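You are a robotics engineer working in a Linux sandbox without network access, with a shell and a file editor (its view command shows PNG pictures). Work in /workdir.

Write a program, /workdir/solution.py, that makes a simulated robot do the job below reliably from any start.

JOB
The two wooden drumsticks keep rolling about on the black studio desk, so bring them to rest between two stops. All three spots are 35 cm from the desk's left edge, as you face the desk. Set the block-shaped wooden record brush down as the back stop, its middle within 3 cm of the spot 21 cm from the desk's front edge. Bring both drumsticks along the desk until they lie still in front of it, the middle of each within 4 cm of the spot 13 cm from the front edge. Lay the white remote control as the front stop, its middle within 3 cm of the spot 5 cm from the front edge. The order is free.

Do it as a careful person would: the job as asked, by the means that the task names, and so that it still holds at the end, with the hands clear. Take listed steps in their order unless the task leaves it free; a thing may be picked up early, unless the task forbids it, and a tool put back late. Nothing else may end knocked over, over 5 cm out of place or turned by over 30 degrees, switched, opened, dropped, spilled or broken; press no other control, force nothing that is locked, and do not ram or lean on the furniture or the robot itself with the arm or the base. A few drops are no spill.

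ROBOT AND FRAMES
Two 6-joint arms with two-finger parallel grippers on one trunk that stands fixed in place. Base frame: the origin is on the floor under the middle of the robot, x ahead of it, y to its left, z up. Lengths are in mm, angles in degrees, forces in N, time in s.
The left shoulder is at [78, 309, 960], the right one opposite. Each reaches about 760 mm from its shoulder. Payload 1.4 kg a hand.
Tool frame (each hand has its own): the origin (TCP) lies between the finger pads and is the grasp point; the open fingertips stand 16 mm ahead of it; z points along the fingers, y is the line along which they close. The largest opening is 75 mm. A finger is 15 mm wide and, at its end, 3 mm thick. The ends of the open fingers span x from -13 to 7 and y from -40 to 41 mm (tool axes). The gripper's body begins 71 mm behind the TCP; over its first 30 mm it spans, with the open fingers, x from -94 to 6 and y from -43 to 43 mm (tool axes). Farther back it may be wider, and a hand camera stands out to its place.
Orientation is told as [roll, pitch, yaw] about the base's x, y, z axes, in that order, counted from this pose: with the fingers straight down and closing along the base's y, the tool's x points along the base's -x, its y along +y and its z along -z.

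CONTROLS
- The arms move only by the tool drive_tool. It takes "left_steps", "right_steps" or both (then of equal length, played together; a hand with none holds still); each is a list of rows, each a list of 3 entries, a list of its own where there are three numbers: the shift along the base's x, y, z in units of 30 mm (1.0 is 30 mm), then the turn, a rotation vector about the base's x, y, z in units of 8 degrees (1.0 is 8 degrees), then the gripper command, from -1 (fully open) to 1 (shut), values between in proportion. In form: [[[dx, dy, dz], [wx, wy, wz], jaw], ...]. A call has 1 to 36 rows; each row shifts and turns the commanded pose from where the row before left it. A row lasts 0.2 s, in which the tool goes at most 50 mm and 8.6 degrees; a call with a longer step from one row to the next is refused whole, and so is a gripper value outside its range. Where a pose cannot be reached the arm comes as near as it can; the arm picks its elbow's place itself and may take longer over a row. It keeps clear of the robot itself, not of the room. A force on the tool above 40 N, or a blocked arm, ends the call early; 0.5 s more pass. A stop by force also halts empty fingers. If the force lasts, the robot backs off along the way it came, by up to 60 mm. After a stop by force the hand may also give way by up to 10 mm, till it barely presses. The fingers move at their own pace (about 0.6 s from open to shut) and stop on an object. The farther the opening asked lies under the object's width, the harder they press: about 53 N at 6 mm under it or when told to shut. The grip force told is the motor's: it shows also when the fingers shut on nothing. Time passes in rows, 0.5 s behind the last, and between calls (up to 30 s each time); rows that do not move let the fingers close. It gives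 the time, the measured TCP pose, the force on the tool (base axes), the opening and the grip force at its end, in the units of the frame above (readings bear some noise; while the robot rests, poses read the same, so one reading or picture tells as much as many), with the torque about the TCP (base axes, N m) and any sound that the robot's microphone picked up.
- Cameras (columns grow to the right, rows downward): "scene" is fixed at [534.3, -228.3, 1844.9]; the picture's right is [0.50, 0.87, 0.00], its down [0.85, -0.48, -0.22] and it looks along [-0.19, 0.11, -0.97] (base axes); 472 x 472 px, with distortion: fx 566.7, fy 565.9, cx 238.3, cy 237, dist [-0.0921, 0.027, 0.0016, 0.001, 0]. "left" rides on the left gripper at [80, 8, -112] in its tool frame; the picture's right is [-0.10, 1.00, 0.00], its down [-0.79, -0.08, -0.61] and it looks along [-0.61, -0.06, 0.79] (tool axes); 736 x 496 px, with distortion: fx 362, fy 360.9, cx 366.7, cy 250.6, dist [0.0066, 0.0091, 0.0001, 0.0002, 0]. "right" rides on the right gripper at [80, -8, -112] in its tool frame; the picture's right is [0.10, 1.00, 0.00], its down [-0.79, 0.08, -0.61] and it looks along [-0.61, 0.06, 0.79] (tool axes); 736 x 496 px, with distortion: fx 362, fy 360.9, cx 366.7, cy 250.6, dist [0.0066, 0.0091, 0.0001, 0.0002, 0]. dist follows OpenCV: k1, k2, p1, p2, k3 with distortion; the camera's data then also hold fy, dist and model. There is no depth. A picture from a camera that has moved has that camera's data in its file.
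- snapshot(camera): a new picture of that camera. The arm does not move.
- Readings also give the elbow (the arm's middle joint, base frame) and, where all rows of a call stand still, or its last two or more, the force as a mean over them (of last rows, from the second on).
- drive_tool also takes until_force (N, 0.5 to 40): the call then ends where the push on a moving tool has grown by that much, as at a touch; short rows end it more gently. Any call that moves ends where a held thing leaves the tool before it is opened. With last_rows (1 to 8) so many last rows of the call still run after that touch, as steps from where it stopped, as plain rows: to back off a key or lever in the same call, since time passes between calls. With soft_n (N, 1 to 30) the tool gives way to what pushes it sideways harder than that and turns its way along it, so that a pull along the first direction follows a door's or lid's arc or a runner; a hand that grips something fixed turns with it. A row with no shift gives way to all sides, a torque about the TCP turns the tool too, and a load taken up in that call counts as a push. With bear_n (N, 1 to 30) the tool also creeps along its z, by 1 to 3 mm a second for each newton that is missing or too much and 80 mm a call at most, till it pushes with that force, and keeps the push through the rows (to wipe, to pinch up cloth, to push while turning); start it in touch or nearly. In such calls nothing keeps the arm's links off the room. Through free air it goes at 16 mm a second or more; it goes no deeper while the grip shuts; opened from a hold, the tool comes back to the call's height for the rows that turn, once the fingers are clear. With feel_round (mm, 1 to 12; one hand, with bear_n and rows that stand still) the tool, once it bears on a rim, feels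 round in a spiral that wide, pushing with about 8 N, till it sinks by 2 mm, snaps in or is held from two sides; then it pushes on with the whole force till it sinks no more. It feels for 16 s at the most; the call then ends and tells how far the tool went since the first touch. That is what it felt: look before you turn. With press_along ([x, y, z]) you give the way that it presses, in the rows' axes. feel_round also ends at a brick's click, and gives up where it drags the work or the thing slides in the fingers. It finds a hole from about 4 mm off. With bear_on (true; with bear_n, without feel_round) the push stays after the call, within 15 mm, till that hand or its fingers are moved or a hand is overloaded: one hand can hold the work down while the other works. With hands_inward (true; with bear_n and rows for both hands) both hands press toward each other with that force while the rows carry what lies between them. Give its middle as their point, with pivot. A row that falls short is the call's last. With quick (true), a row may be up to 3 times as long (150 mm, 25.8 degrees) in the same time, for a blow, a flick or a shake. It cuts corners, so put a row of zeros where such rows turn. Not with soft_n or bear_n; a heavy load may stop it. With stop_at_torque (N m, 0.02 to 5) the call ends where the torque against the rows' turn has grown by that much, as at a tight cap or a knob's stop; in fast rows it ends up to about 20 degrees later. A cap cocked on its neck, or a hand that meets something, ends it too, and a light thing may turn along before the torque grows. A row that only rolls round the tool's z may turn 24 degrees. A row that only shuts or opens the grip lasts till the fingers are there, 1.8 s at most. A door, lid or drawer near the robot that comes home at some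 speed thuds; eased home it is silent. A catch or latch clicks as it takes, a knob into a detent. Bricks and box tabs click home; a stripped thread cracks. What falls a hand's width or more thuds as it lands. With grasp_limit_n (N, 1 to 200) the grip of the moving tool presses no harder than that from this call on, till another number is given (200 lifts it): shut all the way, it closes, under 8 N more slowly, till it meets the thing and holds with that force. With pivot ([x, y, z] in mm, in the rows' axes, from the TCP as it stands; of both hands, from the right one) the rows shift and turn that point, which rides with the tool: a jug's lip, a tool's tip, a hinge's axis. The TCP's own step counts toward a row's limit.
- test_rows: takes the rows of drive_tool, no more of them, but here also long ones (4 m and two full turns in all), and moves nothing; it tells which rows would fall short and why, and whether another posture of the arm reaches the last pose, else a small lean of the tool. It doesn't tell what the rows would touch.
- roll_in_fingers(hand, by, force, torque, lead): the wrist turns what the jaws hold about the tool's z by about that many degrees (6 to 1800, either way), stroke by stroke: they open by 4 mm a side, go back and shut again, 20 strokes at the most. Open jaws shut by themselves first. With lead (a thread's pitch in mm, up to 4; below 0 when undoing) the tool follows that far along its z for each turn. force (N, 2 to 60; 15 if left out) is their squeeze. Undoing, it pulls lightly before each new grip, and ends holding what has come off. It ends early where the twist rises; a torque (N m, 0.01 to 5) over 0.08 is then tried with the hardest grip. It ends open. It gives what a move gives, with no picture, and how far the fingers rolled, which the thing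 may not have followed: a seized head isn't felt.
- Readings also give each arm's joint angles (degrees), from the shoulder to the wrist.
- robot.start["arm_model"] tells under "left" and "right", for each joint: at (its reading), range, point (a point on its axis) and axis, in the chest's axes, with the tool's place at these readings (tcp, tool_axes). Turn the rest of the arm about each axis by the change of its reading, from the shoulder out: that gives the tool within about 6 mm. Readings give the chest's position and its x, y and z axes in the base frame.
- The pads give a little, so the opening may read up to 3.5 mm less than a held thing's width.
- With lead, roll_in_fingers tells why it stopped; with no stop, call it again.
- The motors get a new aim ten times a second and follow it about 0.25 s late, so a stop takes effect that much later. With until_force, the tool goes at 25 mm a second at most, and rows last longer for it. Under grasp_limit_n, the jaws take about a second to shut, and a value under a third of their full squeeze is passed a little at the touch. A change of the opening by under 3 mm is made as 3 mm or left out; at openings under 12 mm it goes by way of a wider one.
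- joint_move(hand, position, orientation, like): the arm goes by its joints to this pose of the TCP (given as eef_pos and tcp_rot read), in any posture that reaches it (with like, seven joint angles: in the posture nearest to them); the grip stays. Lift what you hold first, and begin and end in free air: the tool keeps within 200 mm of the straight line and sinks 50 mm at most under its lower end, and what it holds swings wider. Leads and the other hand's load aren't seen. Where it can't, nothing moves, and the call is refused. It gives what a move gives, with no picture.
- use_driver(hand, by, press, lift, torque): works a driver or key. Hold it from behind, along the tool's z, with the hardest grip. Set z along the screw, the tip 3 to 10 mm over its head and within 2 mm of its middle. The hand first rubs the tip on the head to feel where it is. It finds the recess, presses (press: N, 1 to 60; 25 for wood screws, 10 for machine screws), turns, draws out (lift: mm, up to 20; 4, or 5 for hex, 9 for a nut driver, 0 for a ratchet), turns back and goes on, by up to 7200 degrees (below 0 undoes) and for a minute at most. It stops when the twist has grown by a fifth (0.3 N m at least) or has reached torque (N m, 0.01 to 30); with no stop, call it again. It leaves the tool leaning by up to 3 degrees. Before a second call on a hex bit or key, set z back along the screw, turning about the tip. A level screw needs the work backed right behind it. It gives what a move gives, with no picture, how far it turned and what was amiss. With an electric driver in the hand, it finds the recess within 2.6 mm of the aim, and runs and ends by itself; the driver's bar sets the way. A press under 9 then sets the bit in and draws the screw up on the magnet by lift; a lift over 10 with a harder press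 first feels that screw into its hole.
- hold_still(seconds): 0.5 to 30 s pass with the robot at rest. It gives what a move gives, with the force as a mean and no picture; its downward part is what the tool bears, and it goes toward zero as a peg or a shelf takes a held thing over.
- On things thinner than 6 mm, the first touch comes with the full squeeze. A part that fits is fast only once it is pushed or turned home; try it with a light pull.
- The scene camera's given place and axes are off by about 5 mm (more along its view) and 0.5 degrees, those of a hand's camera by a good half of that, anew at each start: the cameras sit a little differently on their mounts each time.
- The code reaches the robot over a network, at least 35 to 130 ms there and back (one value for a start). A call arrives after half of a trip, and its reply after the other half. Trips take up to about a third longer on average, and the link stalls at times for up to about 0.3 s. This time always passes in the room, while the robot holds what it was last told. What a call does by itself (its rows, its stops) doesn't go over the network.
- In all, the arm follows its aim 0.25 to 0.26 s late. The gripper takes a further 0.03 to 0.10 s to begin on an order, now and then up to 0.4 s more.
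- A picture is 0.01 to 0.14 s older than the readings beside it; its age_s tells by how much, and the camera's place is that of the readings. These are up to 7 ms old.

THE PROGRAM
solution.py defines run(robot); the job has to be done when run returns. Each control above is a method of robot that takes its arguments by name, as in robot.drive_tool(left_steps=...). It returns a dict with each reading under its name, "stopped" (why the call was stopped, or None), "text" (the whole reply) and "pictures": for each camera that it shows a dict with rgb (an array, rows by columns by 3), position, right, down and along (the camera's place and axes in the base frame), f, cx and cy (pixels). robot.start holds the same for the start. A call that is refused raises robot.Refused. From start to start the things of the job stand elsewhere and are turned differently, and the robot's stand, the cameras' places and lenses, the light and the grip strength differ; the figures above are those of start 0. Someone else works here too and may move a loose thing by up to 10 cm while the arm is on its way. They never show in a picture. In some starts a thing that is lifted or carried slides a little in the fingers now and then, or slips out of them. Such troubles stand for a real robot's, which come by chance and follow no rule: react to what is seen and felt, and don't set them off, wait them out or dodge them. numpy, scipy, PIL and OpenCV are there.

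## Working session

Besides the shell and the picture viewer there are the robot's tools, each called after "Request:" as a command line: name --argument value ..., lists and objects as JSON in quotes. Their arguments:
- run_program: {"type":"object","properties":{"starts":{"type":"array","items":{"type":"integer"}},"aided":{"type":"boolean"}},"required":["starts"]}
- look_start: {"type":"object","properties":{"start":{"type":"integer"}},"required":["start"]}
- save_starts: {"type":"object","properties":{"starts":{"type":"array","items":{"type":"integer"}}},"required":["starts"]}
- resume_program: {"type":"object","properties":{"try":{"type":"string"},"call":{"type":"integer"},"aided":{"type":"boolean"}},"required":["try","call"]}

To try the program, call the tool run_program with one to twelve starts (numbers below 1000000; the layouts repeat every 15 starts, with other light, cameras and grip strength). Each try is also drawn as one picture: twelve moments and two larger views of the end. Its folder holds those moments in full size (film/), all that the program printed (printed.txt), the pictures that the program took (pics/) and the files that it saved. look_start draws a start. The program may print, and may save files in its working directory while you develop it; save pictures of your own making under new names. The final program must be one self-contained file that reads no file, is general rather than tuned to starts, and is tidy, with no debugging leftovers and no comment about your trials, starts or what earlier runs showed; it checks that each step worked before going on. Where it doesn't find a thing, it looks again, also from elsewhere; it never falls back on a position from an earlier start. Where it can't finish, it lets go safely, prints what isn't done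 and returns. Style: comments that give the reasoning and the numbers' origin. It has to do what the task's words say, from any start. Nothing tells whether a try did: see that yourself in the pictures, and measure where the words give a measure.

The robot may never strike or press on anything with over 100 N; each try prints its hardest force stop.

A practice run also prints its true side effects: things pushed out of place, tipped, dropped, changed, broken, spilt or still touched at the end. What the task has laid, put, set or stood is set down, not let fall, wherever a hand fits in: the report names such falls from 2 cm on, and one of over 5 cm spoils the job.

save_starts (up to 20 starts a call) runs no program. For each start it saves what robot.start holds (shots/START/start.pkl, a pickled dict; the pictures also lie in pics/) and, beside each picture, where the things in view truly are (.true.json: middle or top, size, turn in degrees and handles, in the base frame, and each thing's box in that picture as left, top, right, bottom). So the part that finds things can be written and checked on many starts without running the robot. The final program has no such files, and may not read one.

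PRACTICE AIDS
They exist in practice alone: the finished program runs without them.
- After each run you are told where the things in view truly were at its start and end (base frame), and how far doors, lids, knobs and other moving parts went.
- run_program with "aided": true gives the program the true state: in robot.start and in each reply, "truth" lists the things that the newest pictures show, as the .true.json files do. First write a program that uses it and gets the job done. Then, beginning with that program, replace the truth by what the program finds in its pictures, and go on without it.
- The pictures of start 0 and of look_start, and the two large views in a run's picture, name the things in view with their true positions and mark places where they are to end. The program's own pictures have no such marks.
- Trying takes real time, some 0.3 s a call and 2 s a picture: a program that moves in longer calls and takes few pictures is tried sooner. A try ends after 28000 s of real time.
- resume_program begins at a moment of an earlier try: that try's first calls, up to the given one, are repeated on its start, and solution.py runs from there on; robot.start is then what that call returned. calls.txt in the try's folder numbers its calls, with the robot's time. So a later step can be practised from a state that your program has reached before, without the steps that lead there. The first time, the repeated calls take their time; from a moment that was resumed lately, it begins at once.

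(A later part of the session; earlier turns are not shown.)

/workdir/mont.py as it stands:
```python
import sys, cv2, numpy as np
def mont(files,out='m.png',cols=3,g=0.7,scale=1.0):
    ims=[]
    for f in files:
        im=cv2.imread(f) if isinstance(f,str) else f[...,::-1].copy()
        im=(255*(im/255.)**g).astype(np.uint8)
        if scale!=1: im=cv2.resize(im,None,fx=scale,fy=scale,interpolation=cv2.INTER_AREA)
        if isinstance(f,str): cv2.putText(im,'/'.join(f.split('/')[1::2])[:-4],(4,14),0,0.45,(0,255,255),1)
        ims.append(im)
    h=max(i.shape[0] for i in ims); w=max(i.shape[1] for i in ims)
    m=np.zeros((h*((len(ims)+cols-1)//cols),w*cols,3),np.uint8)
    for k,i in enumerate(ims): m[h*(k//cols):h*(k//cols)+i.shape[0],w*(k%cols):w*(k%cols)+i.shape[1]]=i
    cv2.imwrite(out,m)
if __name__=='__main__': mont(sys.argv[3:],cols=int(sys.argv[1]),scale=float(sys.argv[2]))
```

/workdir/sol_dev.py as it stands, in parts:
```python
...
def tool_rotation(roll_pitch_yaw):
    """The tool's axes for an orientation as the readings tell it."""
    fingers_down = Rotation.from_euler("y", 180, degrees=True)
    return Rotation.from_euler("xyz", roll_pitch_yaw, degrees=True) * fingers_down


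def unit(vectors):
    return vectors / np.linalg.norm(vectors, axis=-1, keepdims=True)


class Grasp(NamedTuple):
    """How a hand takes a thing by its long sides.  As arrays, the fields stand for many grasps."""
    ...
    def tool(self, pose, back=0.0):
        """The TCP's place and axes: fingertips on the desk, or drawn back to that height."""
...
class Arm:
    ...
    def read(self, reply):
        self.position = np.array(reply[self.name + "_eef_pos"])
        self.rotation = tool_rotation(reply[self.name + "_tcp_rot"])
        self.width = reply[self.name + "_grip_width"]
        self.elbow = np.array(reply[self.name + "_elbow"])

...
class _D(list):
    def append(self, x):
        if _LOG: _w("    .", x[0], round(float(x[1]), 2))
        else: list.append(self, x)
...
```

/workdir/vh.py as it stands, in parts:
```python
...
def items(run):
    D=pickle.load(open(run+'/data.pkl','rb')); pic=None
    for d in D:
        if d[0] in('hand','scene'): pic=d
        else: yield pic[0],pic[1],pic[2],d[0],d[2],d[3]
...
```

View /workdir/runs/013_start192/film.png

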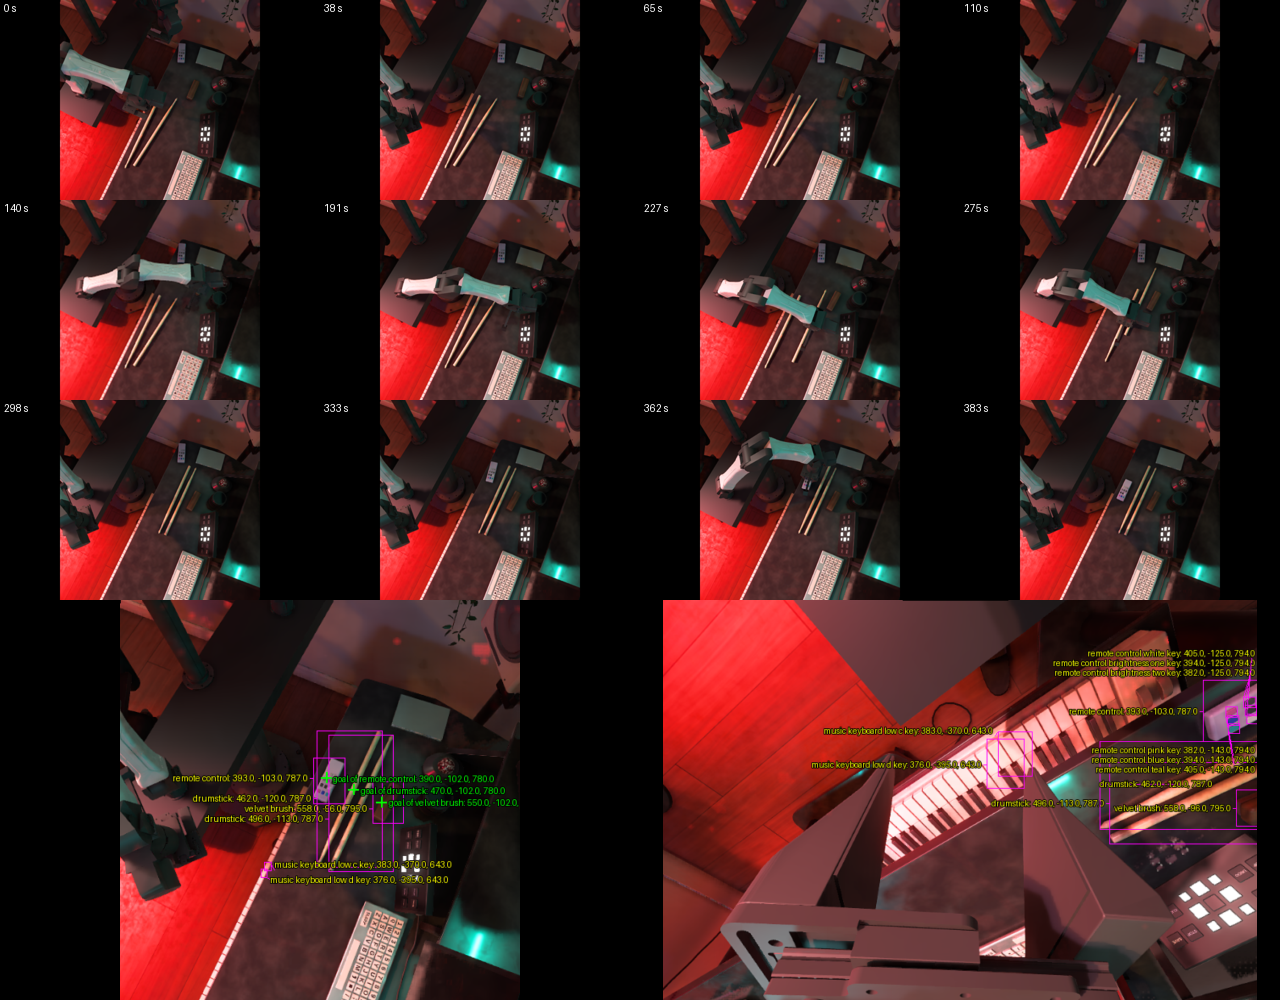

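```bash
cd /workdir && sed -n 38,262p runs/013_start192/log.txt | grep -v "^    \. " | cut -c1-200
```

```text
MOVE ('record brush', array([ -1.,   0., -24.,   0.,   0.]), ['(525.9,-41.9,89.5)', '(553.1,-110.1,90.0)'], 0.0, None)
  #13 t32 r [525.8 -69.  853.6] lag [ 0.1 -2.6  1.1] [ 0.  -0.  -0.6] w 59.0 F [-12  -5  -2]
  #14 snap6 right velv[577, -7, 795]94 drum[446, -315, 787]83 drum[385, -343, 787]90 remo[389, 139, 787]20
  CLOSE (45.8,-55.0,10.3)
  #15 t33 r [527.6 -69.8 870.6] lag [ 1.8 -0.8  5.6] [ 0.2 -0.5 -0.5] w 59.0 F [-8 -3 -1]
  #16 t38 r [ 165.2 -399.1  996.9] lag [ 0.2  0.9 -3.1] [0.5 0.2 0.3] w 59.0 F [-2  0 -4]
  #17 snap7 scene velv[577, -7, 795]94 drum[446, -315, 787]83 drum[385, -343, 787]90 remo[389, 139, 787]20
SURVEY (348.0,239.8,0.0) reco(571.8,-10.1,94.6) drum(439.7,-317.6,82.3) drum(378.4,-342.8,89.7) remo(385.3,137.4,109.4)
MOVE ('record brush', array([  -1., -180.,   24.,    0.,   -7.]), ['(571.8,-10.1,94.6)', '(553.1,-110.1,90.0)'], 0.0, None)
  #18 t45 r [573.4 -35.7 861. ] lag [ 6.4 -0.4  2.6] [-0.3 -1.5 -0.1] w 59.0 F [-13  -3   0]
  #19 snap8 right velv[577, -7, 795]94 drum[446, -315, 787]83 drum[385, -343, 787]90 remo[389, 139, 787]20
  CLOSE (45.6,-29.8,-2.6)
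  #20 t46 r [575.  -35.9 868.6] lag [ 1.6 -0.2 -2.4] [-0.7 -0.4 -0.1] w 59.0 F [-12  -4  -2]
  #21 t51 r [ 169.2 -399.1  999.3] lag [ 4.2  0.9 -0.7] [ 0.2 -0.5  0.1] w 59.0 F [ 4 -1  3]
  #22 snap9 scene velv[577, -7, 795]94 drum[446, -315, 787]83 drum[385, -343, 787]90 remo[389, 139, 787]20
SURVEY (348.0,239.8,0.0) reco(571.6,-10.2,94.3) drum(439.7,-317.6,82.3) drum(378.4,-342.8,89.7) remo(385.1,137.2,109.4)
MOVE ('record brush', array([  -1., -180.,   20.,  -10.,   -7.]), ['(571.6,-10.2,94.3)', '(553.1,-110.1,90.0)'], 0.0, None)
  #23 t58 r [573.8 -42.1 862.8] lag [ 6.7 -1.3  4.8] [-0.  -1.6  0.2] w 59.0 F [-13  -4  -1]
  #24 snap10 right velv[577, -7, 795]94 drum[446, -315, 787]83 drum[385, -343, 787]90 remo[389, 139, 787]20
  CLOSE (37.5,-26.1,-3.6)
  #25 t60 r [579.7 -42.3 877.6] lag [ 5.9 -0.2  4.8] [-0.1 -1.4  0.1] w 59.0 F [-13  -4  -1]
  #26 t64 r [ 168.7 -400.3  997.8] lag [ 3.7 -0.3 -2.2] [-0.1 -0.4  0.2] w 59.0 F [ 3 -1  2]
  #27 snap11 scene velv[577, -7, 795]94 drum[446, -315, 787]83 drum[385, -343, 787]90 remo[389, 139, 787]20
SURVEY (348.0,239.8,0.0) reco(571.6,-10.0,94.7) drum(439.7,-317.6,82.3) drum(378.4,-342.3,89.7) remo(385.1,137.6,109.5)
MOVE ('record brush', array([  -1., -180.,   20.,  -20.,   -7.]), ['(571.6,-10.0,94.7)', '(553.1,-110.1,90.0)'], 0.0, None)
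  #28 t72 r [574.4 -53.3 861. ] lag [ 6.2 -2.7  3. ] [-0.  -1.7  0. ] w 59.0 F [-7 -4  0]
  #29 snap12 right velv[577, -7, 795]94 drum[446, -315, 787]83 drum[385, -343, 787]90 remo[389, 139, 787]20
  CLOSE (32.5,-24.2,-3.4)
  #30 t74 r [587.9 -23.3 843.2] lag [3.8 0.5 3.2] [ 0.4 -1.1  0.1] w 59.0 F [-2 -2 -1]
  #31 t75 r [588.4 -25.4 842. ] lag [2.4 1.  2.2] [ 0.2 -0.5  0. ] w 59.0 F [-6  0  0]
  #32 snap13 right velv[577, -7, 795]94 drum[446, -315, 787]83 drum[385, -343, 787]90 remo[389, 139, 787]20
  CLOSE (30.0,-6.0,1.7)
  STOP t: 76.8
left_eef_pos: [164.7, 361.7, 998.6]
left_tcp_rot: [0.2, 0.1, 30.1]
left_force: [0.1, -0.1, -0.5]
left_moment: [-0.01, 0.02, -0.05]
left_grip_width: 62.9
left_finger_force: 0.1
left_joint angles: [-30.3, -23.1, 0.0, 118.7, 84.6, 90.2, -0.2]
left_elbow: [-12.1, 258.0, 1203.1]
right_eef_pos: [572.9, -29.8, 813.6]
right_tcp_rot: [2.8, 20.3, -87.7]
right_force: [-0.5, -1.3, -4.8]
right_moment: [0.03, 0.14, 0.15]
right_grip_width: 59.0
right_finger_force: 0.0
right_joint angles: [18.6, 73.8, 0.0, 31.5, 66.0, 71.4, 108.2]
right_elbow: [319.1, -212.9, 1034.2]
right hand out of reach, approache
  MISHAP in drive the right arm was stopped: stopped in row 1 (right hand): the force on the tool passed its limit at 40 N (the readings are from after the stop); the commanded pose is now the measure
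  STOP t: 78.2
left_eef_pos: [164.6, 361.8, 998.7]
left_tcp_rot: [0.2, 0.1, 30.1]
left_force: [0.6, 0.5, 0.3]
left_moment: [0.01, 0.03, 0.0]
left_grip_width: 62.9
left_finger_force: 0.0
left_joint angles: [-30.3, -23.1, 0.0, 118.7, 84.6, 90.2, -0.2]
left_elbow: [-12.1, 258.0, 1203.1]
right_eef_pos: [564.9, -35.5, 819.6]
right_tcp_rot: [0.1, 18.8, -88.7]
right_force: [6.1, 3.2, -1.5]
right_moment: [0.02, -0.03, -0.01]
right_grip_width: 59.0
right_finger_force: 0.1
right_joint angles: [18.5, 74.6, 0.0, 27.8, 71.8, 72.1, 108.1]
right_elbow: [320.1, -213.0, 1029.9]
right hand out of reach, approached as 
  MISHAP in drive the right arm was stopped: stopped in row 5 (right hand): the force on the tool passed its limit at 40 N (the readings are from after the stop); the commanded pose is now the measure
  #35 t83 r [ 170.9 -400.3 1013.2] lag [ 5.9 -0.3 13.2] [ 0.5 -1.2  0.5] w 59.0 F [ 3 -3  1]
  #36 snap14 scene velv[561, -2, 795]83 drum[446, -315, 787]83 drum[385, -343, 787]90 remo[389, 139, 787]20
SURVEY (348.0,239.8,0.0) reco(555.8,-4.4,82.6) drum(439.6,-317.6,82.3) drum(378.4,-342.8,89.7) remo(385.1,137.5,109.5)
MOVE ('record brush', array([ -1.,   0., -32., -20.,   0.]), ['(555.8,-4.4,82.6)', '(553.1,-110.1,90.0)'], 0.0, None)
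  #37 t90 r [553.6 -56.1 873.1] lag [ 4.7  2.2 20.8] [ 0.  -0.7  0.5] w 59.0 F [-12  -4  -2]
  #38 snap15 right velv[561, -2, 795]83 drum[446, -315, 787]83 drum[385, -343, 787]90 remo[389, 139, 787]20
  MISHAP in look_closely the hand's camera does not find the record brush where it was
  #39 t92 r [565.3 -51.5 894. ] lag [11.7  4.6 10.9] [ 0.6 -2.1  0.6] w 59.0 F [-18  -7  -5]
  #40 t96 r [ 170.9 -400.3 1016.7] lag [ 5.9 -0.3 16.7] [ 0.2 -1.6  0.6] w 59.0 F [ 4 -2  3]
  #41 snap16 scene velv[561, -2, 795]83 drum[446, -315, 787]83 drum[385, -343, 787]90 remo[389, 139, 787]20
SURVEY (348.0,239.8,0.0) reco(555.8,-4.5,82.8) drum(439.6,-317.6,82.3) drum(378.4,-342.3,89.7) remo(385.2,137.5,109.5)
MOVE ('record brush', array([ -1.,   0., -32., -20.,   0.]), ['(555.8,-4.5,82.8)', '(553.1,-110.1,90.0)'], 0.0, None)
  #42 t104 r [552.2 -57.1 871.2] lag [ 3.2  1.3 18.9] [-0.2 -0.7  0.2] w 59.0 F [-13  -4  -2]
  #43 snap17 right velv[561, -2, 795]83 drum[446, -315, 787]83 drum[385, -343, 787]90 remo[389, 139, 787]20
  CLOSE (38.7,-18.0,-2.2)
  #44 t105 r [558.8 -55.1 900.6] lag [ 6.6  2.  19.4] [-0.  -1.1  0.2] w 59.0 F [-7 -2  0]
  #45 t110 r [ 168.8 -398.6 1012.6] lag [ 3.8  1.4 12.6] [ 0.5 -1.1  0.5] w 59.0 F [ 3 -1  3]
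  #46 snap18 scene velv[561, -2, 795]83 drum[446, -315, 787]83 drum[385, -343, 787]90 remo[389, 139, 787]20
SURVEY (348.0,239.8,0.0) reco(555.6,-4.5,82.9) drum(439.6,-317.6,82.3) drum(378.4,-342.3,89.7) remo(385.2,137.6,109.4)
MOVE ('record brush', array([ -1.,   0., -32.,   0.,  -7.]), ['(555.6,-4.5,82.9)', '(553.1,-110.1,90.0)'], 0.0, None)
  #47 t117 r [546.8 -36.8 869.2] lag [ 2.1  1.2 13.4] [-0.5  0.6  0.3] w 59.0 F [-12  -6  -2]
  #48 snap19 right velv[561, -2, 795]83 drum[446, -315, 787]83 drum[385, -343, 787]90 remo[389, 139, 787]20
  CLOSE (8.2,-4.2,-1.6)
  #49 t119 r [552.5 -22.8 845.6] lag [ 3.1  3.4 18.2] [0.1 0.1 0.9] w 59.0 F [-2 -1  2]
  #50 snap20 right velv[561, -2, 795]83 drum[446, -315, 787]83 drum[385, -343, 787]90 remo[389, 139, 787]20
  CLOSE (-0.0,2.1,-1.6)
  #51 t120 r [544.5 -26.8 826.6] lag [-1.3  1.1 -0.2] [-0.6  2.1  1.1] w 59.0 F [-1  0 -1]
  #52 t121 r [550.7 -23.4 845.6] lag [1.4 2.7 7.4] [-0.   0.9  1.2] w 59.0 F [-2 -2 -1]
  #53 t123 r [556.   -4.2 815.7] lag [ 0.3  2.1 17.3] [-0.3  0.7  1.1] w 59.0 F [-6 -4  0]
  #54 t124 r [557.6  -2.9 810.3] lag [ 1.1  2.9 18.5] [-0.1  0.5  1. ] w 59.0 F [-10  -5   1]
  #55 t125 r [560.7  -1.3 809.5] lag [ 4.2  4.5 23.7] [ 0.2 -0.3  1.1] w 59.0 F [-2 -2  3]
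  #56 t126 r [557.6  -3.  815.8] lag [ 1.1  2.8 11.3] [-0.3  0.7  1. ] w 59.0 F [-6 -3 -1]
  touch 15.0
  #57 t128 r [561.6   0.5 884.8] lag [ 4.   3.5 19.8] [ 0.4 -0.5  1. ] w 59.0 F [-9 -5 -2]
  #58 t133 r [ 168.5 -396.9 1010.9] lag [ 3.5  3.1 10.9] [ 1.4 -0.8  0.5] w 59.0 F [-1  2 -3]
  #59 snap21 scene velv[561, -2, 795]83 drum[446, -315, 787]83 drum[385, -343, 787]90 remo[389, 139, 787]20
SURVEY (348.0,239.8,0.0) reco(555.7,-4.7,82.8) drum(439.6,-317.6,82.3) drum(378.4,-342.8,89.7) remo(385.3,137.7,109.4)
MOVE ('record brush', array([ -1.,   0., -28., -10.,  -7.]), ['(555.7,-4.7,82.8)', '(553.1,-110.1,90.0)'], 0.0, None)
  #60 t140 r [546.3 -41.2 870.3] lag [ 2.3  1.8 14.4] [-0.2  0.6  0.4] w 59.0 F [-13  -6  -2]
  #61 snap22 right velv[561, -2, 795]83 drum[446, -315, 787]83 drum[385, -343, 787]90 remo[389, 139, 787]20
  CLOSE (9.5,-6.3,-1.4)
  #62 t142 r [555.1 -30.6 845.3] lag [ 4.4  2.2 18.4] [0.3 0.3 1.2] w 59.0 F [-8 -4  1]
  #63 t143 r [553.9 -30.6 838.6] lag [ 5.   2.6 11.7] [-0.1  0.7  1.3] w 59.0 F [-3 -2  0]
  #64 snap23 right velv[561, -2, 795]83 drum[446, -315, 787]83 drum[385, -343, 787]90 remo[389, 139, 787]20
  CLOSE (-0.1,3.6,-0.6)
  #65 t144 r [544.1 -33.1 829.9] lag [-0.  -0.   0.6] [-0.6  2.2  1.2] w 59.0 F [ 8  4 -1]
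  #66 t145 r [552.8 -28.4 853.1] lag [ 4.7  2.6 15. ] [0.3 0.2 1.1] w 59.0 F [-7 -4 -1]
  #67 t146 r [544.9 -33.  833.1] lag [-0.6 -0.5  3.5] [-0.5  2.   1.1] w 59.0 F [ 3  2 -1]
  #68 t147 r [550.8 -29.7 847.8] lag [ 2.4  1.  12.7] [0.1 0.6 1.1] w 59.0 F [-4 -2 -1]
  #69 t148 r [549.3 -30.4 841.6] lag [ 2.   0.9 11.3] [-0.1  1.   1. ] w 59.0 F [5 2 1]
  #70 t149 r [555.2 -12.5 812.2] lag [ 0.9  1.1 17.6] [0.1 0.7 1. ] w 59.0 F [-8 -4  0]
  #71 t150 r [556.1 -12.1 809.1] lag [ 0.9  1.6 17.2] [0.1 0.7 1. ] w 59.0 F [-7 -3  1]
  #72 t151 r [558.2 -11.  808.5] lag [ 3.   2.7 22.6] [0.3 0.3 1. ] w 59.0 F [-3 -3  2]
  #73 t153 r [558.3 -11.  818.3] lag [ 3.1  2.7 14.8] [0.2 0.4 1. ] w 59.0 F [-6 -4  0]
  touch 17.4
  #74 t155 r [562.   -6.9 884.5] lag [ 3.7  4.1 19.5] [ 0.4 -0.2  1.3] w 59.0 F [-10  -5  -1]
  #75 t159 r [ 167.5 -400.2 1014.5] lag [ 2.5 -0.2 14.5] [ 1.1 -1.1  0.6] w 59.0 F [ 0  1 -1]
  #76 snap24 scene velv[561, -2, 795]83 drum[446, -315, 787]83 drum[385, -343, 787]90 remo[389, 139, 787]20
SURVEY (348.0,239.8,0.0) reco(555.7,-4.6,82.7) drum(439.6,-317.6,82.3) drum(378.4,-342.8,89.7) remo(385.2,137.3,109.4)
MOVE ('record brush', array([ -1.,   0., -28., -20.,  -7.]), ['(555.7,-4.6,82.7)', '(553.1,-110.1,90.0)'], 0.0, None)
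  #77 t166 r [546.2 -54.5 870.3] lag [ 3.5 -1.7 14.4] [-0.5  0.2  0.2] w 59.0 F [-12  -5  -3]
  #78 snap25 right velv[561, -2, 795]83 drum[446, -315, 787]83 drum[385, -343, 787]90 remo[389, 139, 787]20
  CLOSE (15.0,-5.8,-1.5)
  #79 t168 r [548.9 -35.5 844.2] lag [ 1.2  0.8 17.3] [-0.2  0.7  1.1] w 59.0 F [-13  -6   0]
  #80 t169 r [551.9 -36.1 844.1] lag [ 2.4  2.2 17.2] [-0.   0.6  1.2] w 59.0 F [-13  -6  -1]
  #81 snap26 right velv[561, -2, 795]83 drum[446, -315, 787]83 drum[385, -343, 787]90 remo[389, 139, 787]20
  CLOSE (-0.1,2.0,-1.2)
  #82 t171 r [544.4 -38.5 829.9] lag [-1.6  1.3  3. ] [-0.7  2.3  1.5] w 59.0 F [ 9  4 -1]
  #83 t172 r [549.4 -37.5 841.3] lag [0.2 1.5 5.5] [-0.6  1.3  1.1] w 59.0 F [-7 -3 -2]
  #84 t173 r [557.9 -19.3 818.1] lag [ 2.2  2.  17.7] [-0.   0.6  1. ] w 59.0 F [-3 -2  0]
  #85 t174 r [557.9 -19.6 808.8] lag [ 3.9  2.2 16.9] [-0.   0.6  1. ] w 59.0 F [5 2 2]
  #86 t175 r [557.9 -19.5 808.6] lag [ 5.3  2.4 16.7] [0.1 0.5 0.9] w 59.0 F [6 2 2]
  #87 t176 r [557.7 -19.4 808.9] lag [ 6.5  2.8 17. ] [0.2 0.4 0.8] w 59.0 F [6 3 2]
  #88 t177 r [557.6 -19.4 808.6] lag [ 6.4  2.8 22.7] [0.2 0.2 0.8] w 59.0 F [10  4  5]
  #89 t178 r [555.8 -20.1 809.8] lag [4.6 2.1 6.2] [0.1 0.5 0.8] w 59.0 F [ 9  3 -3]
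  touch 8.9
  #90 t181 r [552.1 -21.6 808.6] lag [0.9 0.6 5. ] [-0.3  1.3  0.8] w 34.8 F [2 1 0]
  #91 t182 r [556.8 -18.  832.6] lag [ 0.8 -0.1 13.8] [-0.6  0.9  0.8] w 34.8 F [-14  -8   0]
  #92 t183 r [556.8 -17.6 826.3] lag [ 0.7 -0.3 14.5] [-0.7  1.   0.8] w 34.8 F [7 3 0]
  #93 snap27 scene velv[562, 2, 813]83/t2 drum[446, -315, 787]83 drum[385, -343, 787]90 remo[389, 139, 787]20
  WATCH (555.7,-4.6,82.7) -> (555.7,-4.6,82.7)
  #94 t187 r [553.2 -68.4 810.5] lag [-3.   1.6  0.7] [-1.2  2.   0.8] w 34.8 F [13  5 -1]
  #95 t188 r [556.5 -69.2 824.8] lag [-2.7  2.3  4.4] [-0.9  1.8  0.8] w 34.8 F [-11  -4  -2]
  #96 snap28 scene velv[559, -43, 812]86/t4 drum[446, -315, 787]83 drum[385, -343, 787]90 remo[389, 139, 787]20
  WATCH (554.4,-57.3,86.4) -> (554.4,-57.3,86.4)
  #97 t191 r [ 558.1 -123.3  820.2] lag [-1.4  2.1  0.8] [-1.1  2.   0.7] w 34.8 F [11  5 -2]
  #98 snap29 scene velv[558, -95, 807]89/t3 drum[446, -315, 787]83 drum[385, -343, 787]90 remo[389, 139, 787]20
  WATCH (553.1,-110.1,90.0) -> (553.1,-110.1,90.0)
  #99 t194 r [ 557.9 -123.5  810.3] lag [-1.6  1.9  8.3] [-1.   1.5  0.7] w 34.8 F [ 2  1 -1]
  #100 t195 r [ 556.9 -123.1  816.2] lag [-2.6  2.3  3.7] [-0.9  1.9  1.2] w 34.8 F [-9 -1 -1]
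  touch 6.4
```

```bash
cd /workdir && cat vh.py; python3 vh.py 013_start192 2>&1 | tail
```

```text
# view hand pictures of a run with what the present finders see:  vh.py run [calls...]
import sys,pickle,glob,numpy as np,cv2, sol_dev as S
from mont import mont
def items(run):
    D=pickle.load(open(run+'/data.pkl','rb')); pic=None
    for d in D:
        if d[0] in('hand','scene'): pic=d
        else: yield pic[0],pic[1],pic[2],d[0],d[2],d[3]
def refind(pic,fn,a):
    S.DBG.clear()
    if fn.startswith('find_block'):
        kind=[k for k in (S.BRUSH,S.REMOTE) if k.name==a[0][0]][0]
        r=S.find_block(pic,kind,S.Desk(*a[1]),[]) if fn=='find_block' and len(a)==2 else S.find_block_closely(pic,kind,a[-1]); return kind,([] if r is None else [r])
    return S.STICK,[p for p,_ in S.find_sticks(pic,S.Desk(*a[0]),*a[1:])]
def draw(pic,kind,poses,tag):
    im=pic['rgb'].copy()
    if 'hidden' in pic: cv2.drawContours(im,cv2.findContours(pic['hidden'].astype(np.uint8),cv2.RETR_LIST,cv2.CHAIN_APPROX_SIMPLE)[0],-1,(0,128,255),1)
    for p in poses:
        o=S.placed(p,S.Thing(kind,p).outline()); h=7 if kind is S.STICK else kind.height
        for q in S.project(pic,np.c_[o,np.full(len(o),780+h)]): cv2.circle(im,(int(q[0]),int(q[1])),1,(0,255,0),-1)
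    cv2.putText(im,tag+' '+str([round(float(v),2) for _,v in S.DBG]),(4,im.shape[0]-8),0,0.6,(255,255,0),2)
    return im
if __name__=='__main__':
    run=glob.glob('runs/'+sys.argv[1]+'*')[0]; want=list(map(int,sys.argv[2:])); ims=[]
    for cam,n,pic,fn,a,r in items(run):
        if (n in want) or (not want and cam=='hand'):
            kind,poses=refind(pic,fn,a); ims.append(draw(pic,kind,poses,f'#{n}'))
    mont(ims,cols=3 if len(ims)>4 else 2,scale=0.66 if len(ims)>4 else 1,g=0.8)
```

View /workdir/m.png

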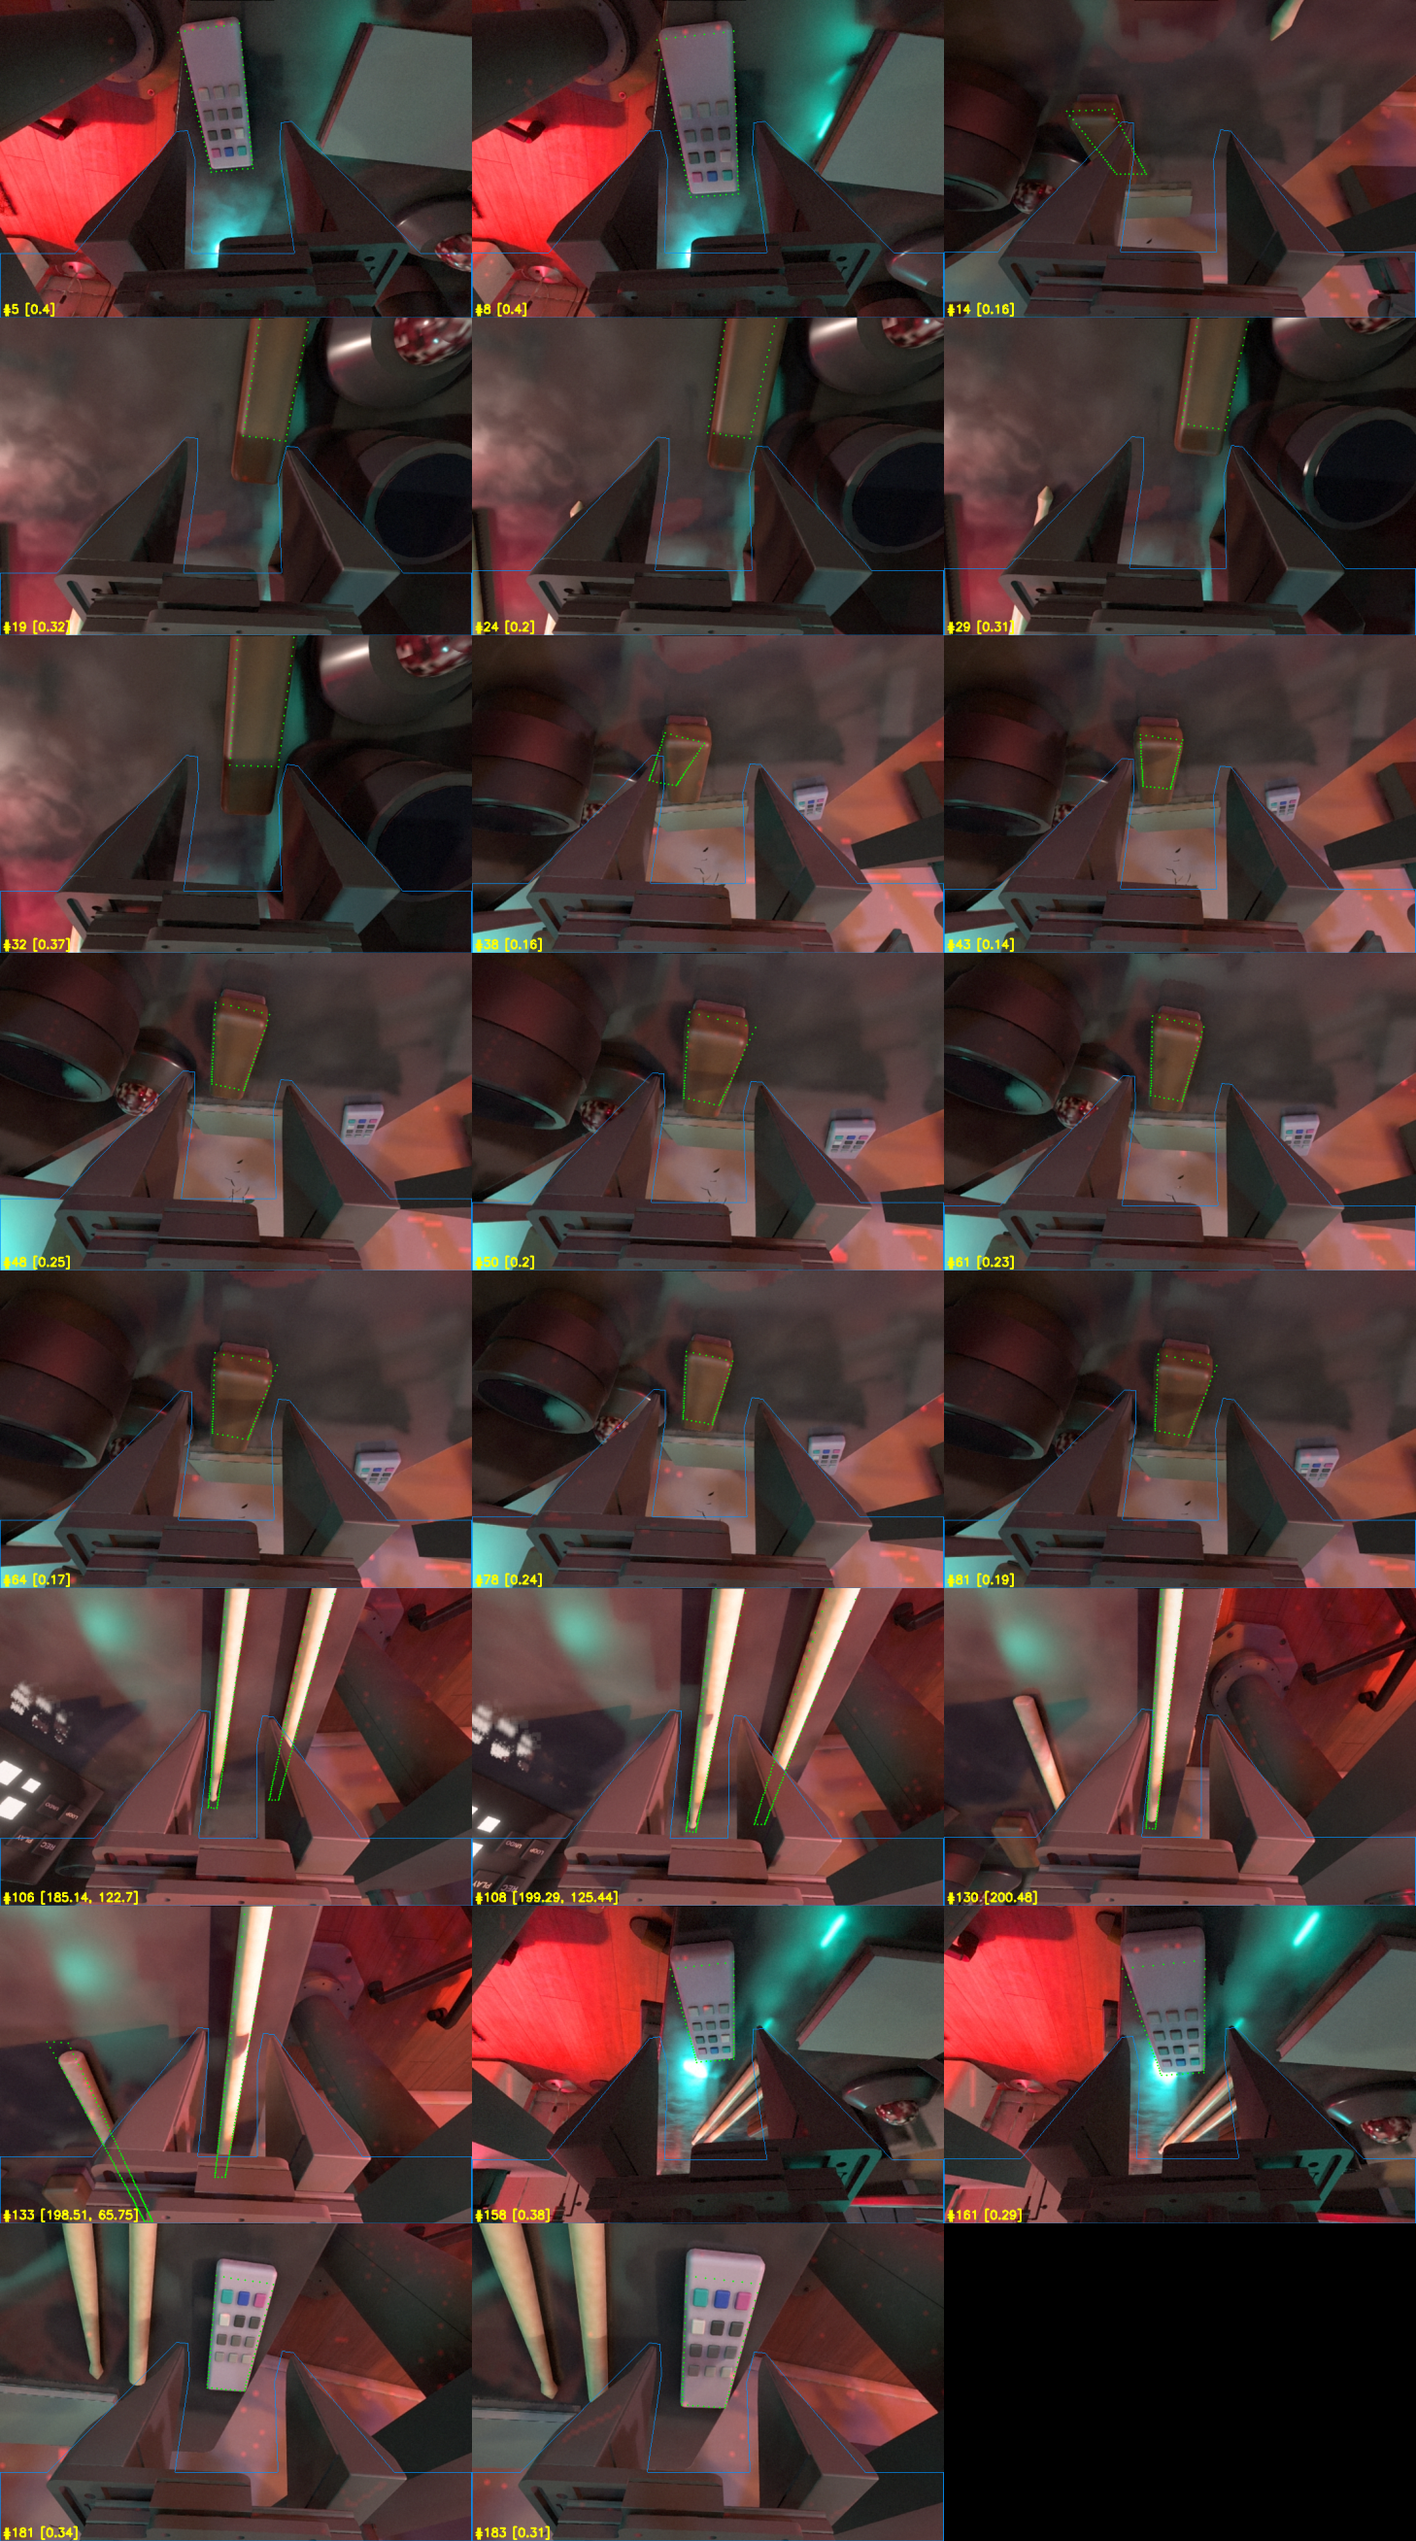

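```bash
cd /workdir && sed -n '30,36p' runs/013_start192/calls.txt | cut -c1-900; ls runs/013_start192; grep -rl "out of reach" runs/*/log.txt
```

```text
30 74.3 s drive_tool
31 75.3 s drive_tool
32 75.4 s snapshot
33 76.8 s drive_tool
34 78.2 s drive_tool
35 82.8 s drive_tool
36 82.9 s snapshot
calls.txt
data.pkl
film
film.png
log.txt
pics
printed.txt
solution.py
runs/013_start192/log.txt
```

```bash
cd /workdir && python3 - <<'E'
import re,glob,numpy as np,collections
R=collections.defaultdict(list)
for f in sorted(glob.glob('runs/01[0-3]*/log.txt')):
    L=open(f).read().split('\nMOVE ')[1:]
    for seg in L:
        m=re.match(r"\('(\w+).*?array\(\[(.*?)\]\), \['\((.*?)\)'",seg)
        if not m: continue
        g=[float(x) for x in m[2].split(',')]; p=[float(x) for x in m[3].split(',')]
        c=[[float(x) for x in s.split(',')] for s in re.findall(r"CLOSE \((.*?)\)",seg)]
        if len(c)<2: continue
        R[(m[1],g[0],g[1])].append((f[9:17],round(p[0]),g[2],c[0][0],round(c[0][1]+c[1][1],1)))
for k,v in sorted(R.items()):
    a=np.array([x[4] for x in v]); al=np.array([x[3] for x in v])
    print(k,len(v),'across mean %.1f sd %.1f min %.1f max %.1f'%(a.mean(),a.std(),a.min(),a.max()),' along mean %.1f sd %.1f max %.1f'%(al.mean(),al.std(),abs(al).max()))
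    if k[0]=='record': print('   ',[(x[0][5:],x[1],x[2],x[3],x[4]) for x in v])
E
grep -A22 "STOP t: 76.8" runs/013_start192/log.txt | tail -6 | cut -c1-400
```

```text
('drumstick', -1.0, 0.0) 71 across mean -0.2 sd 4.0 min -8.7 max 10.9  along mean -0.6 sd 3.0 max 11.6
('record', -1.0, -180.0) 9 across mean -0.9 sd 12.3 min -30.2 max 17.9  along mean 8.6 sd 11.1 max 32.5
    [('124', 489, 16.0, 5.7, 9.5), ('125', 555, 24.0, 1.1, 17.9), ('128', 558, 16.0, 5.3, -2.7), ('129', 495, 20.0, -3.6, -0.2), ('132', 531, 20.0, 9.4, 1.7), ('134', 472, 20.0, 9.3, 1.5), ('140', 553, 24.0, -3.4, -5.7), ('190', 557, 16.0, 21.5, 0.2), ('192', 572, 20.0, 32.5, -30.2)]
('record', -1.0, 0.0) 27 across mean -2.2 sd 8.1 min -27.3 max 19.2  along mean -2.8 sd 13.4 max 33.1
    [('120', 533, -32.0, -7.1, 19.2), ('121', 520, -32.0, 1.0, -6.0), ('122', 466, -32.0, -7.7, -7.3), ('123', 520, -32.0, -2.1, -27.3), ('126', 515, -32.0, 1.3, -12.8), ('127', 516, -32.0, -6.2, -6.0), ('130', 460, -28.0, 4.2, 1.2), ('131', 489, -32.0, 9.0, 8.4), ('133', 476, -32.0, 13.0, 6.0), ('138', 520, -32.0, -33.1, -2.8), ('141', 510, -32.0, -8.7, -1.6), ('155', 552, -24.0, -21.5, -4.3), ('155', 553, -20.0, -18.1, -5.0), ('155', 553, -32.0, -17.3, -4.2), ('155', 553, -20.0, 30.9, -9.8), ('156', 540, -32.0, -4.5, -0.4), ('157', 554, -28.0, -14.1, -0.5), ('157', 554, -28.0, -18.7, -1.4), ('157', 556, -24.0, -14.7, -1.5), ('171', 538, -32.0, -4.1, -2.3), ('172', 558, -32.0, -1.1, 8.6), ('176', 519, -32.0, -0.3, 7.3), ('187', 551, -32.0, -2.7, -1.2), ('190', 368, -28.0, 14.3, -7.6), ('192', 556, -32.0, 8.2, -2.1), ('192', 556, -28.0, 9.5, -2.7), ('192', 556, -28.0, 15.0, -3.8)]
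('record', 1.0, -180.0) 4 across mean -0.2 sd 2.6 min -4.0 max 3.0  along mean -4.0 sd 6.2 max 14.6
    [('126', 539, -24.0, -1.6, 1.0), ('131', 521, -24.0, 0.7, 3.0), ('141', 538, -24.0, -0.5, -0.9), ('155', 558, -32.0, -14.6, -4.0)]
('record', 1.0, 0.0) 1 across mean -7.2 sd 0.0 min -7.2 max -7.2  along mean -7.4 sd 0.0 max 7.4
    [('127', 558, 20.0, -7.4, -7.2)]
('remote', -1.0, 0.0) 9 across mean -3.4 sd 2.1 min -7.2 max -0.4  along mean 3.2 sd 11.1 max 21.8
('remote', 1.0, -180.0) 30 across mean -0.3 sd 8.2 min -27.0 max 23.0  along mean 0.4 sd 8.0 max 16.3
right hand out of reach, approache
  MISHAP in drive the right arm was stopped: stopped in row 1 (right hand): the force on the tool passed its limit at 40 N (the readings are from after the stop); the commanded pose is now the measured one
  STOP t: 78.2
left_eef_pos: [164.6, 361.8, 998.7]
left_tcp_rot: [0.2, 0.1, 30.1]
left_force: [0.6, 0.5, 0.3]
```

```bash
cd /workdir && python3 - <<'E'
import re,glob,numpy as np,collections, sol_dev as S
def strain(position,rotation,side):
    x, z = rotation.apply([1, 0, 0]), rotation.apply([0, 0, 1])
    crossing = position - 166.5 * z - 44 * x - [60, 0, 960]
    crossing[..., 1] -= 300 * side
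    outward = S.unit(crossing * [1, 1, 0])
    normal = np.cross([0, 0, 1], outward)
    link = S.unit(z - normal * np.sum(z * normal, -1, keepdims=True))
    wrist = crossing - 74 * link - 20 * outward
    reach = np.linalg.norm(wrist, axis=-1)
    forearm = np.arcsin(wrist[..., 2] / reach) - np.arccos(np.clip((252 ** 2 + reach ** 2 - 264 ** 2) / (2 * 252 * reach), -1, 1))
    bend = np.degrees(forearm - np.arctan2(link[..., 2], np.sum(link * outward, -1)))
    roll = np.degrees(np.arccos(np.sum(x * np.cross(normal, link), -1).clip(-1, 1)))
    return reach,bend,roll
rows=[]
for f in sorted(glob.glob('runs/01[0-3]*/log.txt')):
    for seg in open(f).read().split('\nMOVE ')[1:]:
        m=re.match(r"\('(\w+).*?array\(\[(.*?)\]\), \['\((.*?)\)'",seg)
        if not m: continue
        g=[float(x) for x in m[2].split(',')]+[0]; p=np.array([float(x) for x in m[3].split(',')]); p[2]=np.radians(p[2])
        G=S.Grasp(*np.array(g[:5])); rot=G.tool(p)[1]; out=[]
        for a in re.finditer(r"#(\d+) t\d+ (\w) \[(.*?)\] lag \[(.*?)\].*?F \[(.*?)\]",seg):
            pos,lag,F=[np.array(a[i].split(),float) for i in (3,4,5)]
            if pos[0]<300 or pos[2]>920: continue
            out.append((*strain(pos-lag,rot,g[0]),np.hypot(*F[:2]),int(a[1])))
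        if out:
            o=np.array(out); rows.append((f[5:17],m[1],g[:5],o.max(0).round(),round(float(G.strain(p)),2)))
rows.sort(key=lambda r:-r[3][0])
for r in rows[:22]: print(r)
print()
rows.sort(key=lambda r:-r[3][1])
for r in rows[:6]: print(r)
rows.sort(key=lambda r:-r[3][2])
for r in rows[:6]: print(r)
G=S.Grasp(*np.array([-1,-180,20,-20,-7.])); rot=G.tool(np.array([0,0,np.radians(93)]))[1]
print(strain(np.array([594,-24,836.]),rot,-1))
for side in (1,-1):
    place, yaw = ([165, 360, 1000], 30) if side == 1 else ([165, -400, 1000], -45)
    print(strain(np.array(place,float),S.tool_rotation([0,0,yaw]),side))
for side, y in ((1, 200), (1, 50), (-1, -100), (-1, -300), (-1, -500)): print(strain(np.array([420.,y,930]),S.tool_rotation([0,0,0]),side))
E
```

```text
('013_start192', 'record', [-1.0, -180.0, 20.0, -20.0, -7.0], array([519.,  89., 105.,   8.,  31.]), 0.98)
('013_start190', 'record', [-1.0, 0.0, -28.0, 0.0, 0.0], array([513.,  96.,  80.,  10.,  38.]), 0.0)
('010_start124', 'record', [-1.0, -180.0, 16.0, 0.0, 0], array([511.,  90., 111.,  15.,  32.]), 1.0)
('010_start121', 'record', [-1.0, 0.0, -32.0, 0.0, 0], array([510.,  86.,  69.,  12.,  40.]), 0.93)
('010_start126', 'record', [-1.0, 0.0, -32.0, -20.0, 0], array([510.,  89.,  75.,  15.,  57.]), 0.85)
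('012_start155', 'record', [-1.0, 0.0, -20.0, -20.0, -14.0], array([510.,  75.,  62.,  14.,  73.]), 0.73)
('013_start192', 'record', [-1.0, -180.0, 20.0, -10.0, -7.0], array([509.,  83., 104.,  14.,  25.]), 0.99)
('013_start192', 'record', [-1.0, 0.0, -32.0, -20.0, 0.0], array([508.,  81.,  57.,  19.,  39.]), 0.95)
('013_start192', 'record', [-1.0, 0.0, -28.0, -10.0, -7.0], array([508.,  73.,  55.,  14.,  74.]), 0.84)
('013_start171', 'record', [-1.0, 0.0, -32.0, -20.0, -7.0], array([507.,  67.,  73.,  13.,  36.]), 0.99)
('013_start192', 'record', [-1.0, -180.0, 24.0, 0.0, -7.0], array([507.,  80., 104.,  13.,  20.]), 0.99)
('011_start128', 'record', [-1.0, -180.0, 16.0, -10.0, 0], array([506.,  89., 108.,  13.,  35.]), 0.73)
('013_start192', 'record', [-1.0, 0.0, -32.0, -20.0, 0.0], array([506.,  80.,  57.,  14.,  44.]), 0.96)
('011_start129', 'record', [-1.0, -180.0, 20.0, 0.0, 0], array([505.,  86., 110.,  13.,  34.]), 0.95)
('011_start141', 'record', [-1.0, 0.0, -32.0, -10.0, 0], array([505.,  83.,  70.,  14.,  54.]), 0.79)
('011_start138', 'record', [-1.0, 0.0, -32.0, -20.0, 0], array([504.,  85.,  74.,  14.,  36.]), 0.81)
('010_start123', 'record', [-1.0, 0.0, -32.0, -10.0, 0], array([503.,  85.,  75.,  15.,  34.]), 0.78)
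('010_start125', 'record', [-1.0, -180.0, 24.0, -20.0, 0], array([503.,  83., 107.,   8.,  24.]), 0.94)
('013_start172', 'record', [-1.0, 0.0, -32.0, -10.0, -7.0], array([503.,  66.,  77.,  14.,  41.]), 0.99)
('010_start120', 'record', [-1.0, 0.0, -32.0, -20.0, 0], array([502.,  83.,  72.,  16.,  37.]), 0.9)
('010_start125', 'record', [-1.0, -180.0, 24.0, -10.0, 0], array([502.,  82., 108.,   9.,  17.]), 0.97)
('010_start125', 'record', [-1.0, -180.0, 24.0, -20.0, 0], array([502.,  82., 112.,  12.,  44.]), 0.98)

('013_start190', 'record', [-1.0, 0.0, -28.0, 0.0, 0.0], array([513.,  96.,  80.,  10.,  38.]), 0.0)
('010_start124', 'record', [-1.0, -180.0, 16.0, 0.0, 0], array([511.,  90., 111.,  15.,  32.]), 1.0)
('013_start192', 'record', [-1.0, -180.0, 20.0, -20.0, -7.0], array([519.,  89., 105.,   8.,  31.]), 0.98)
('010_start126', 'record', [-1.0, 0.0, -32.0, -20.0, 0], array([510.,  89.,  75.,  15.,  57.]), 0.85)
('011_start128', 'record', [-1.0, -180.0, 16.0, -10.0, 0], array([506.,  89., 108.,  13.,  35.]), 0.73)
('010_start121', 'record', [-1.0, 0.0, -32.0, 0.0, 0], array([510.,  86.,  69.,  12.,  40.]), 0.93)
('010_start125', 'record', [-1.0, -180.0, 24.0, -20.0, 0], array([502.,  82., 112.,  12.,  44.]), 0.98)
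('010_start124', 'record', [-1.0, -180.0, 16.0, 0.0, 0], array([511.,  90., 111.,  15.,  32.]), 1.0)
('011_start132', 'record', [-1.0, -180.0, 20.0, -10.0, 0], array([497.,  85., 111.,  13.,  32.]), 0.99)
('010_start127', 'record', [1.0, 0.0, 20.0, 20.0, 0], array([496.,  81., 111.,  14.,  35.]), 0.99)
('013_start190', 'record', [-1.0, -180.0, 16.0, 0.0, 0.0], array([489.,  81., 111.,  15.,  90.]), 0.97)
('011_start129', 'record', [-1.0, -180.0, 20.0, 0.0, 0], array([505.,  86., 110.,  13.,  34.]), 0.95)
(np.float64(522.9488421029581), np.float64(87.48607368932004), np.float64(106.371019265341))
(np.float64(315.7308709559743), np.float64(98.65723316373216), np.float64(0.1870598470736461))
(np.float64(327.47191908551446), np.float64(96.68357887135862), np.float64(1.0719245871492078))
(np.float64(448.6407911341533), np.float64(87.61176812303249), np.float64(13.902687114220551))
(np.float64(501.42040126755586), np.float64(100.8423842519389), np.float64(31.749714313727356))
(np.float64(479.4731023294535), np.float64(93.81758667972295), np.float64(26.33768816608743))
(np.float64(437.9112352977484), np.float64(85.95695644884812), np.float64(0.0))
(np.float64(479.4731023294535), np.float64(93.81758667972295), np.float64(26.33768816608743))
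```

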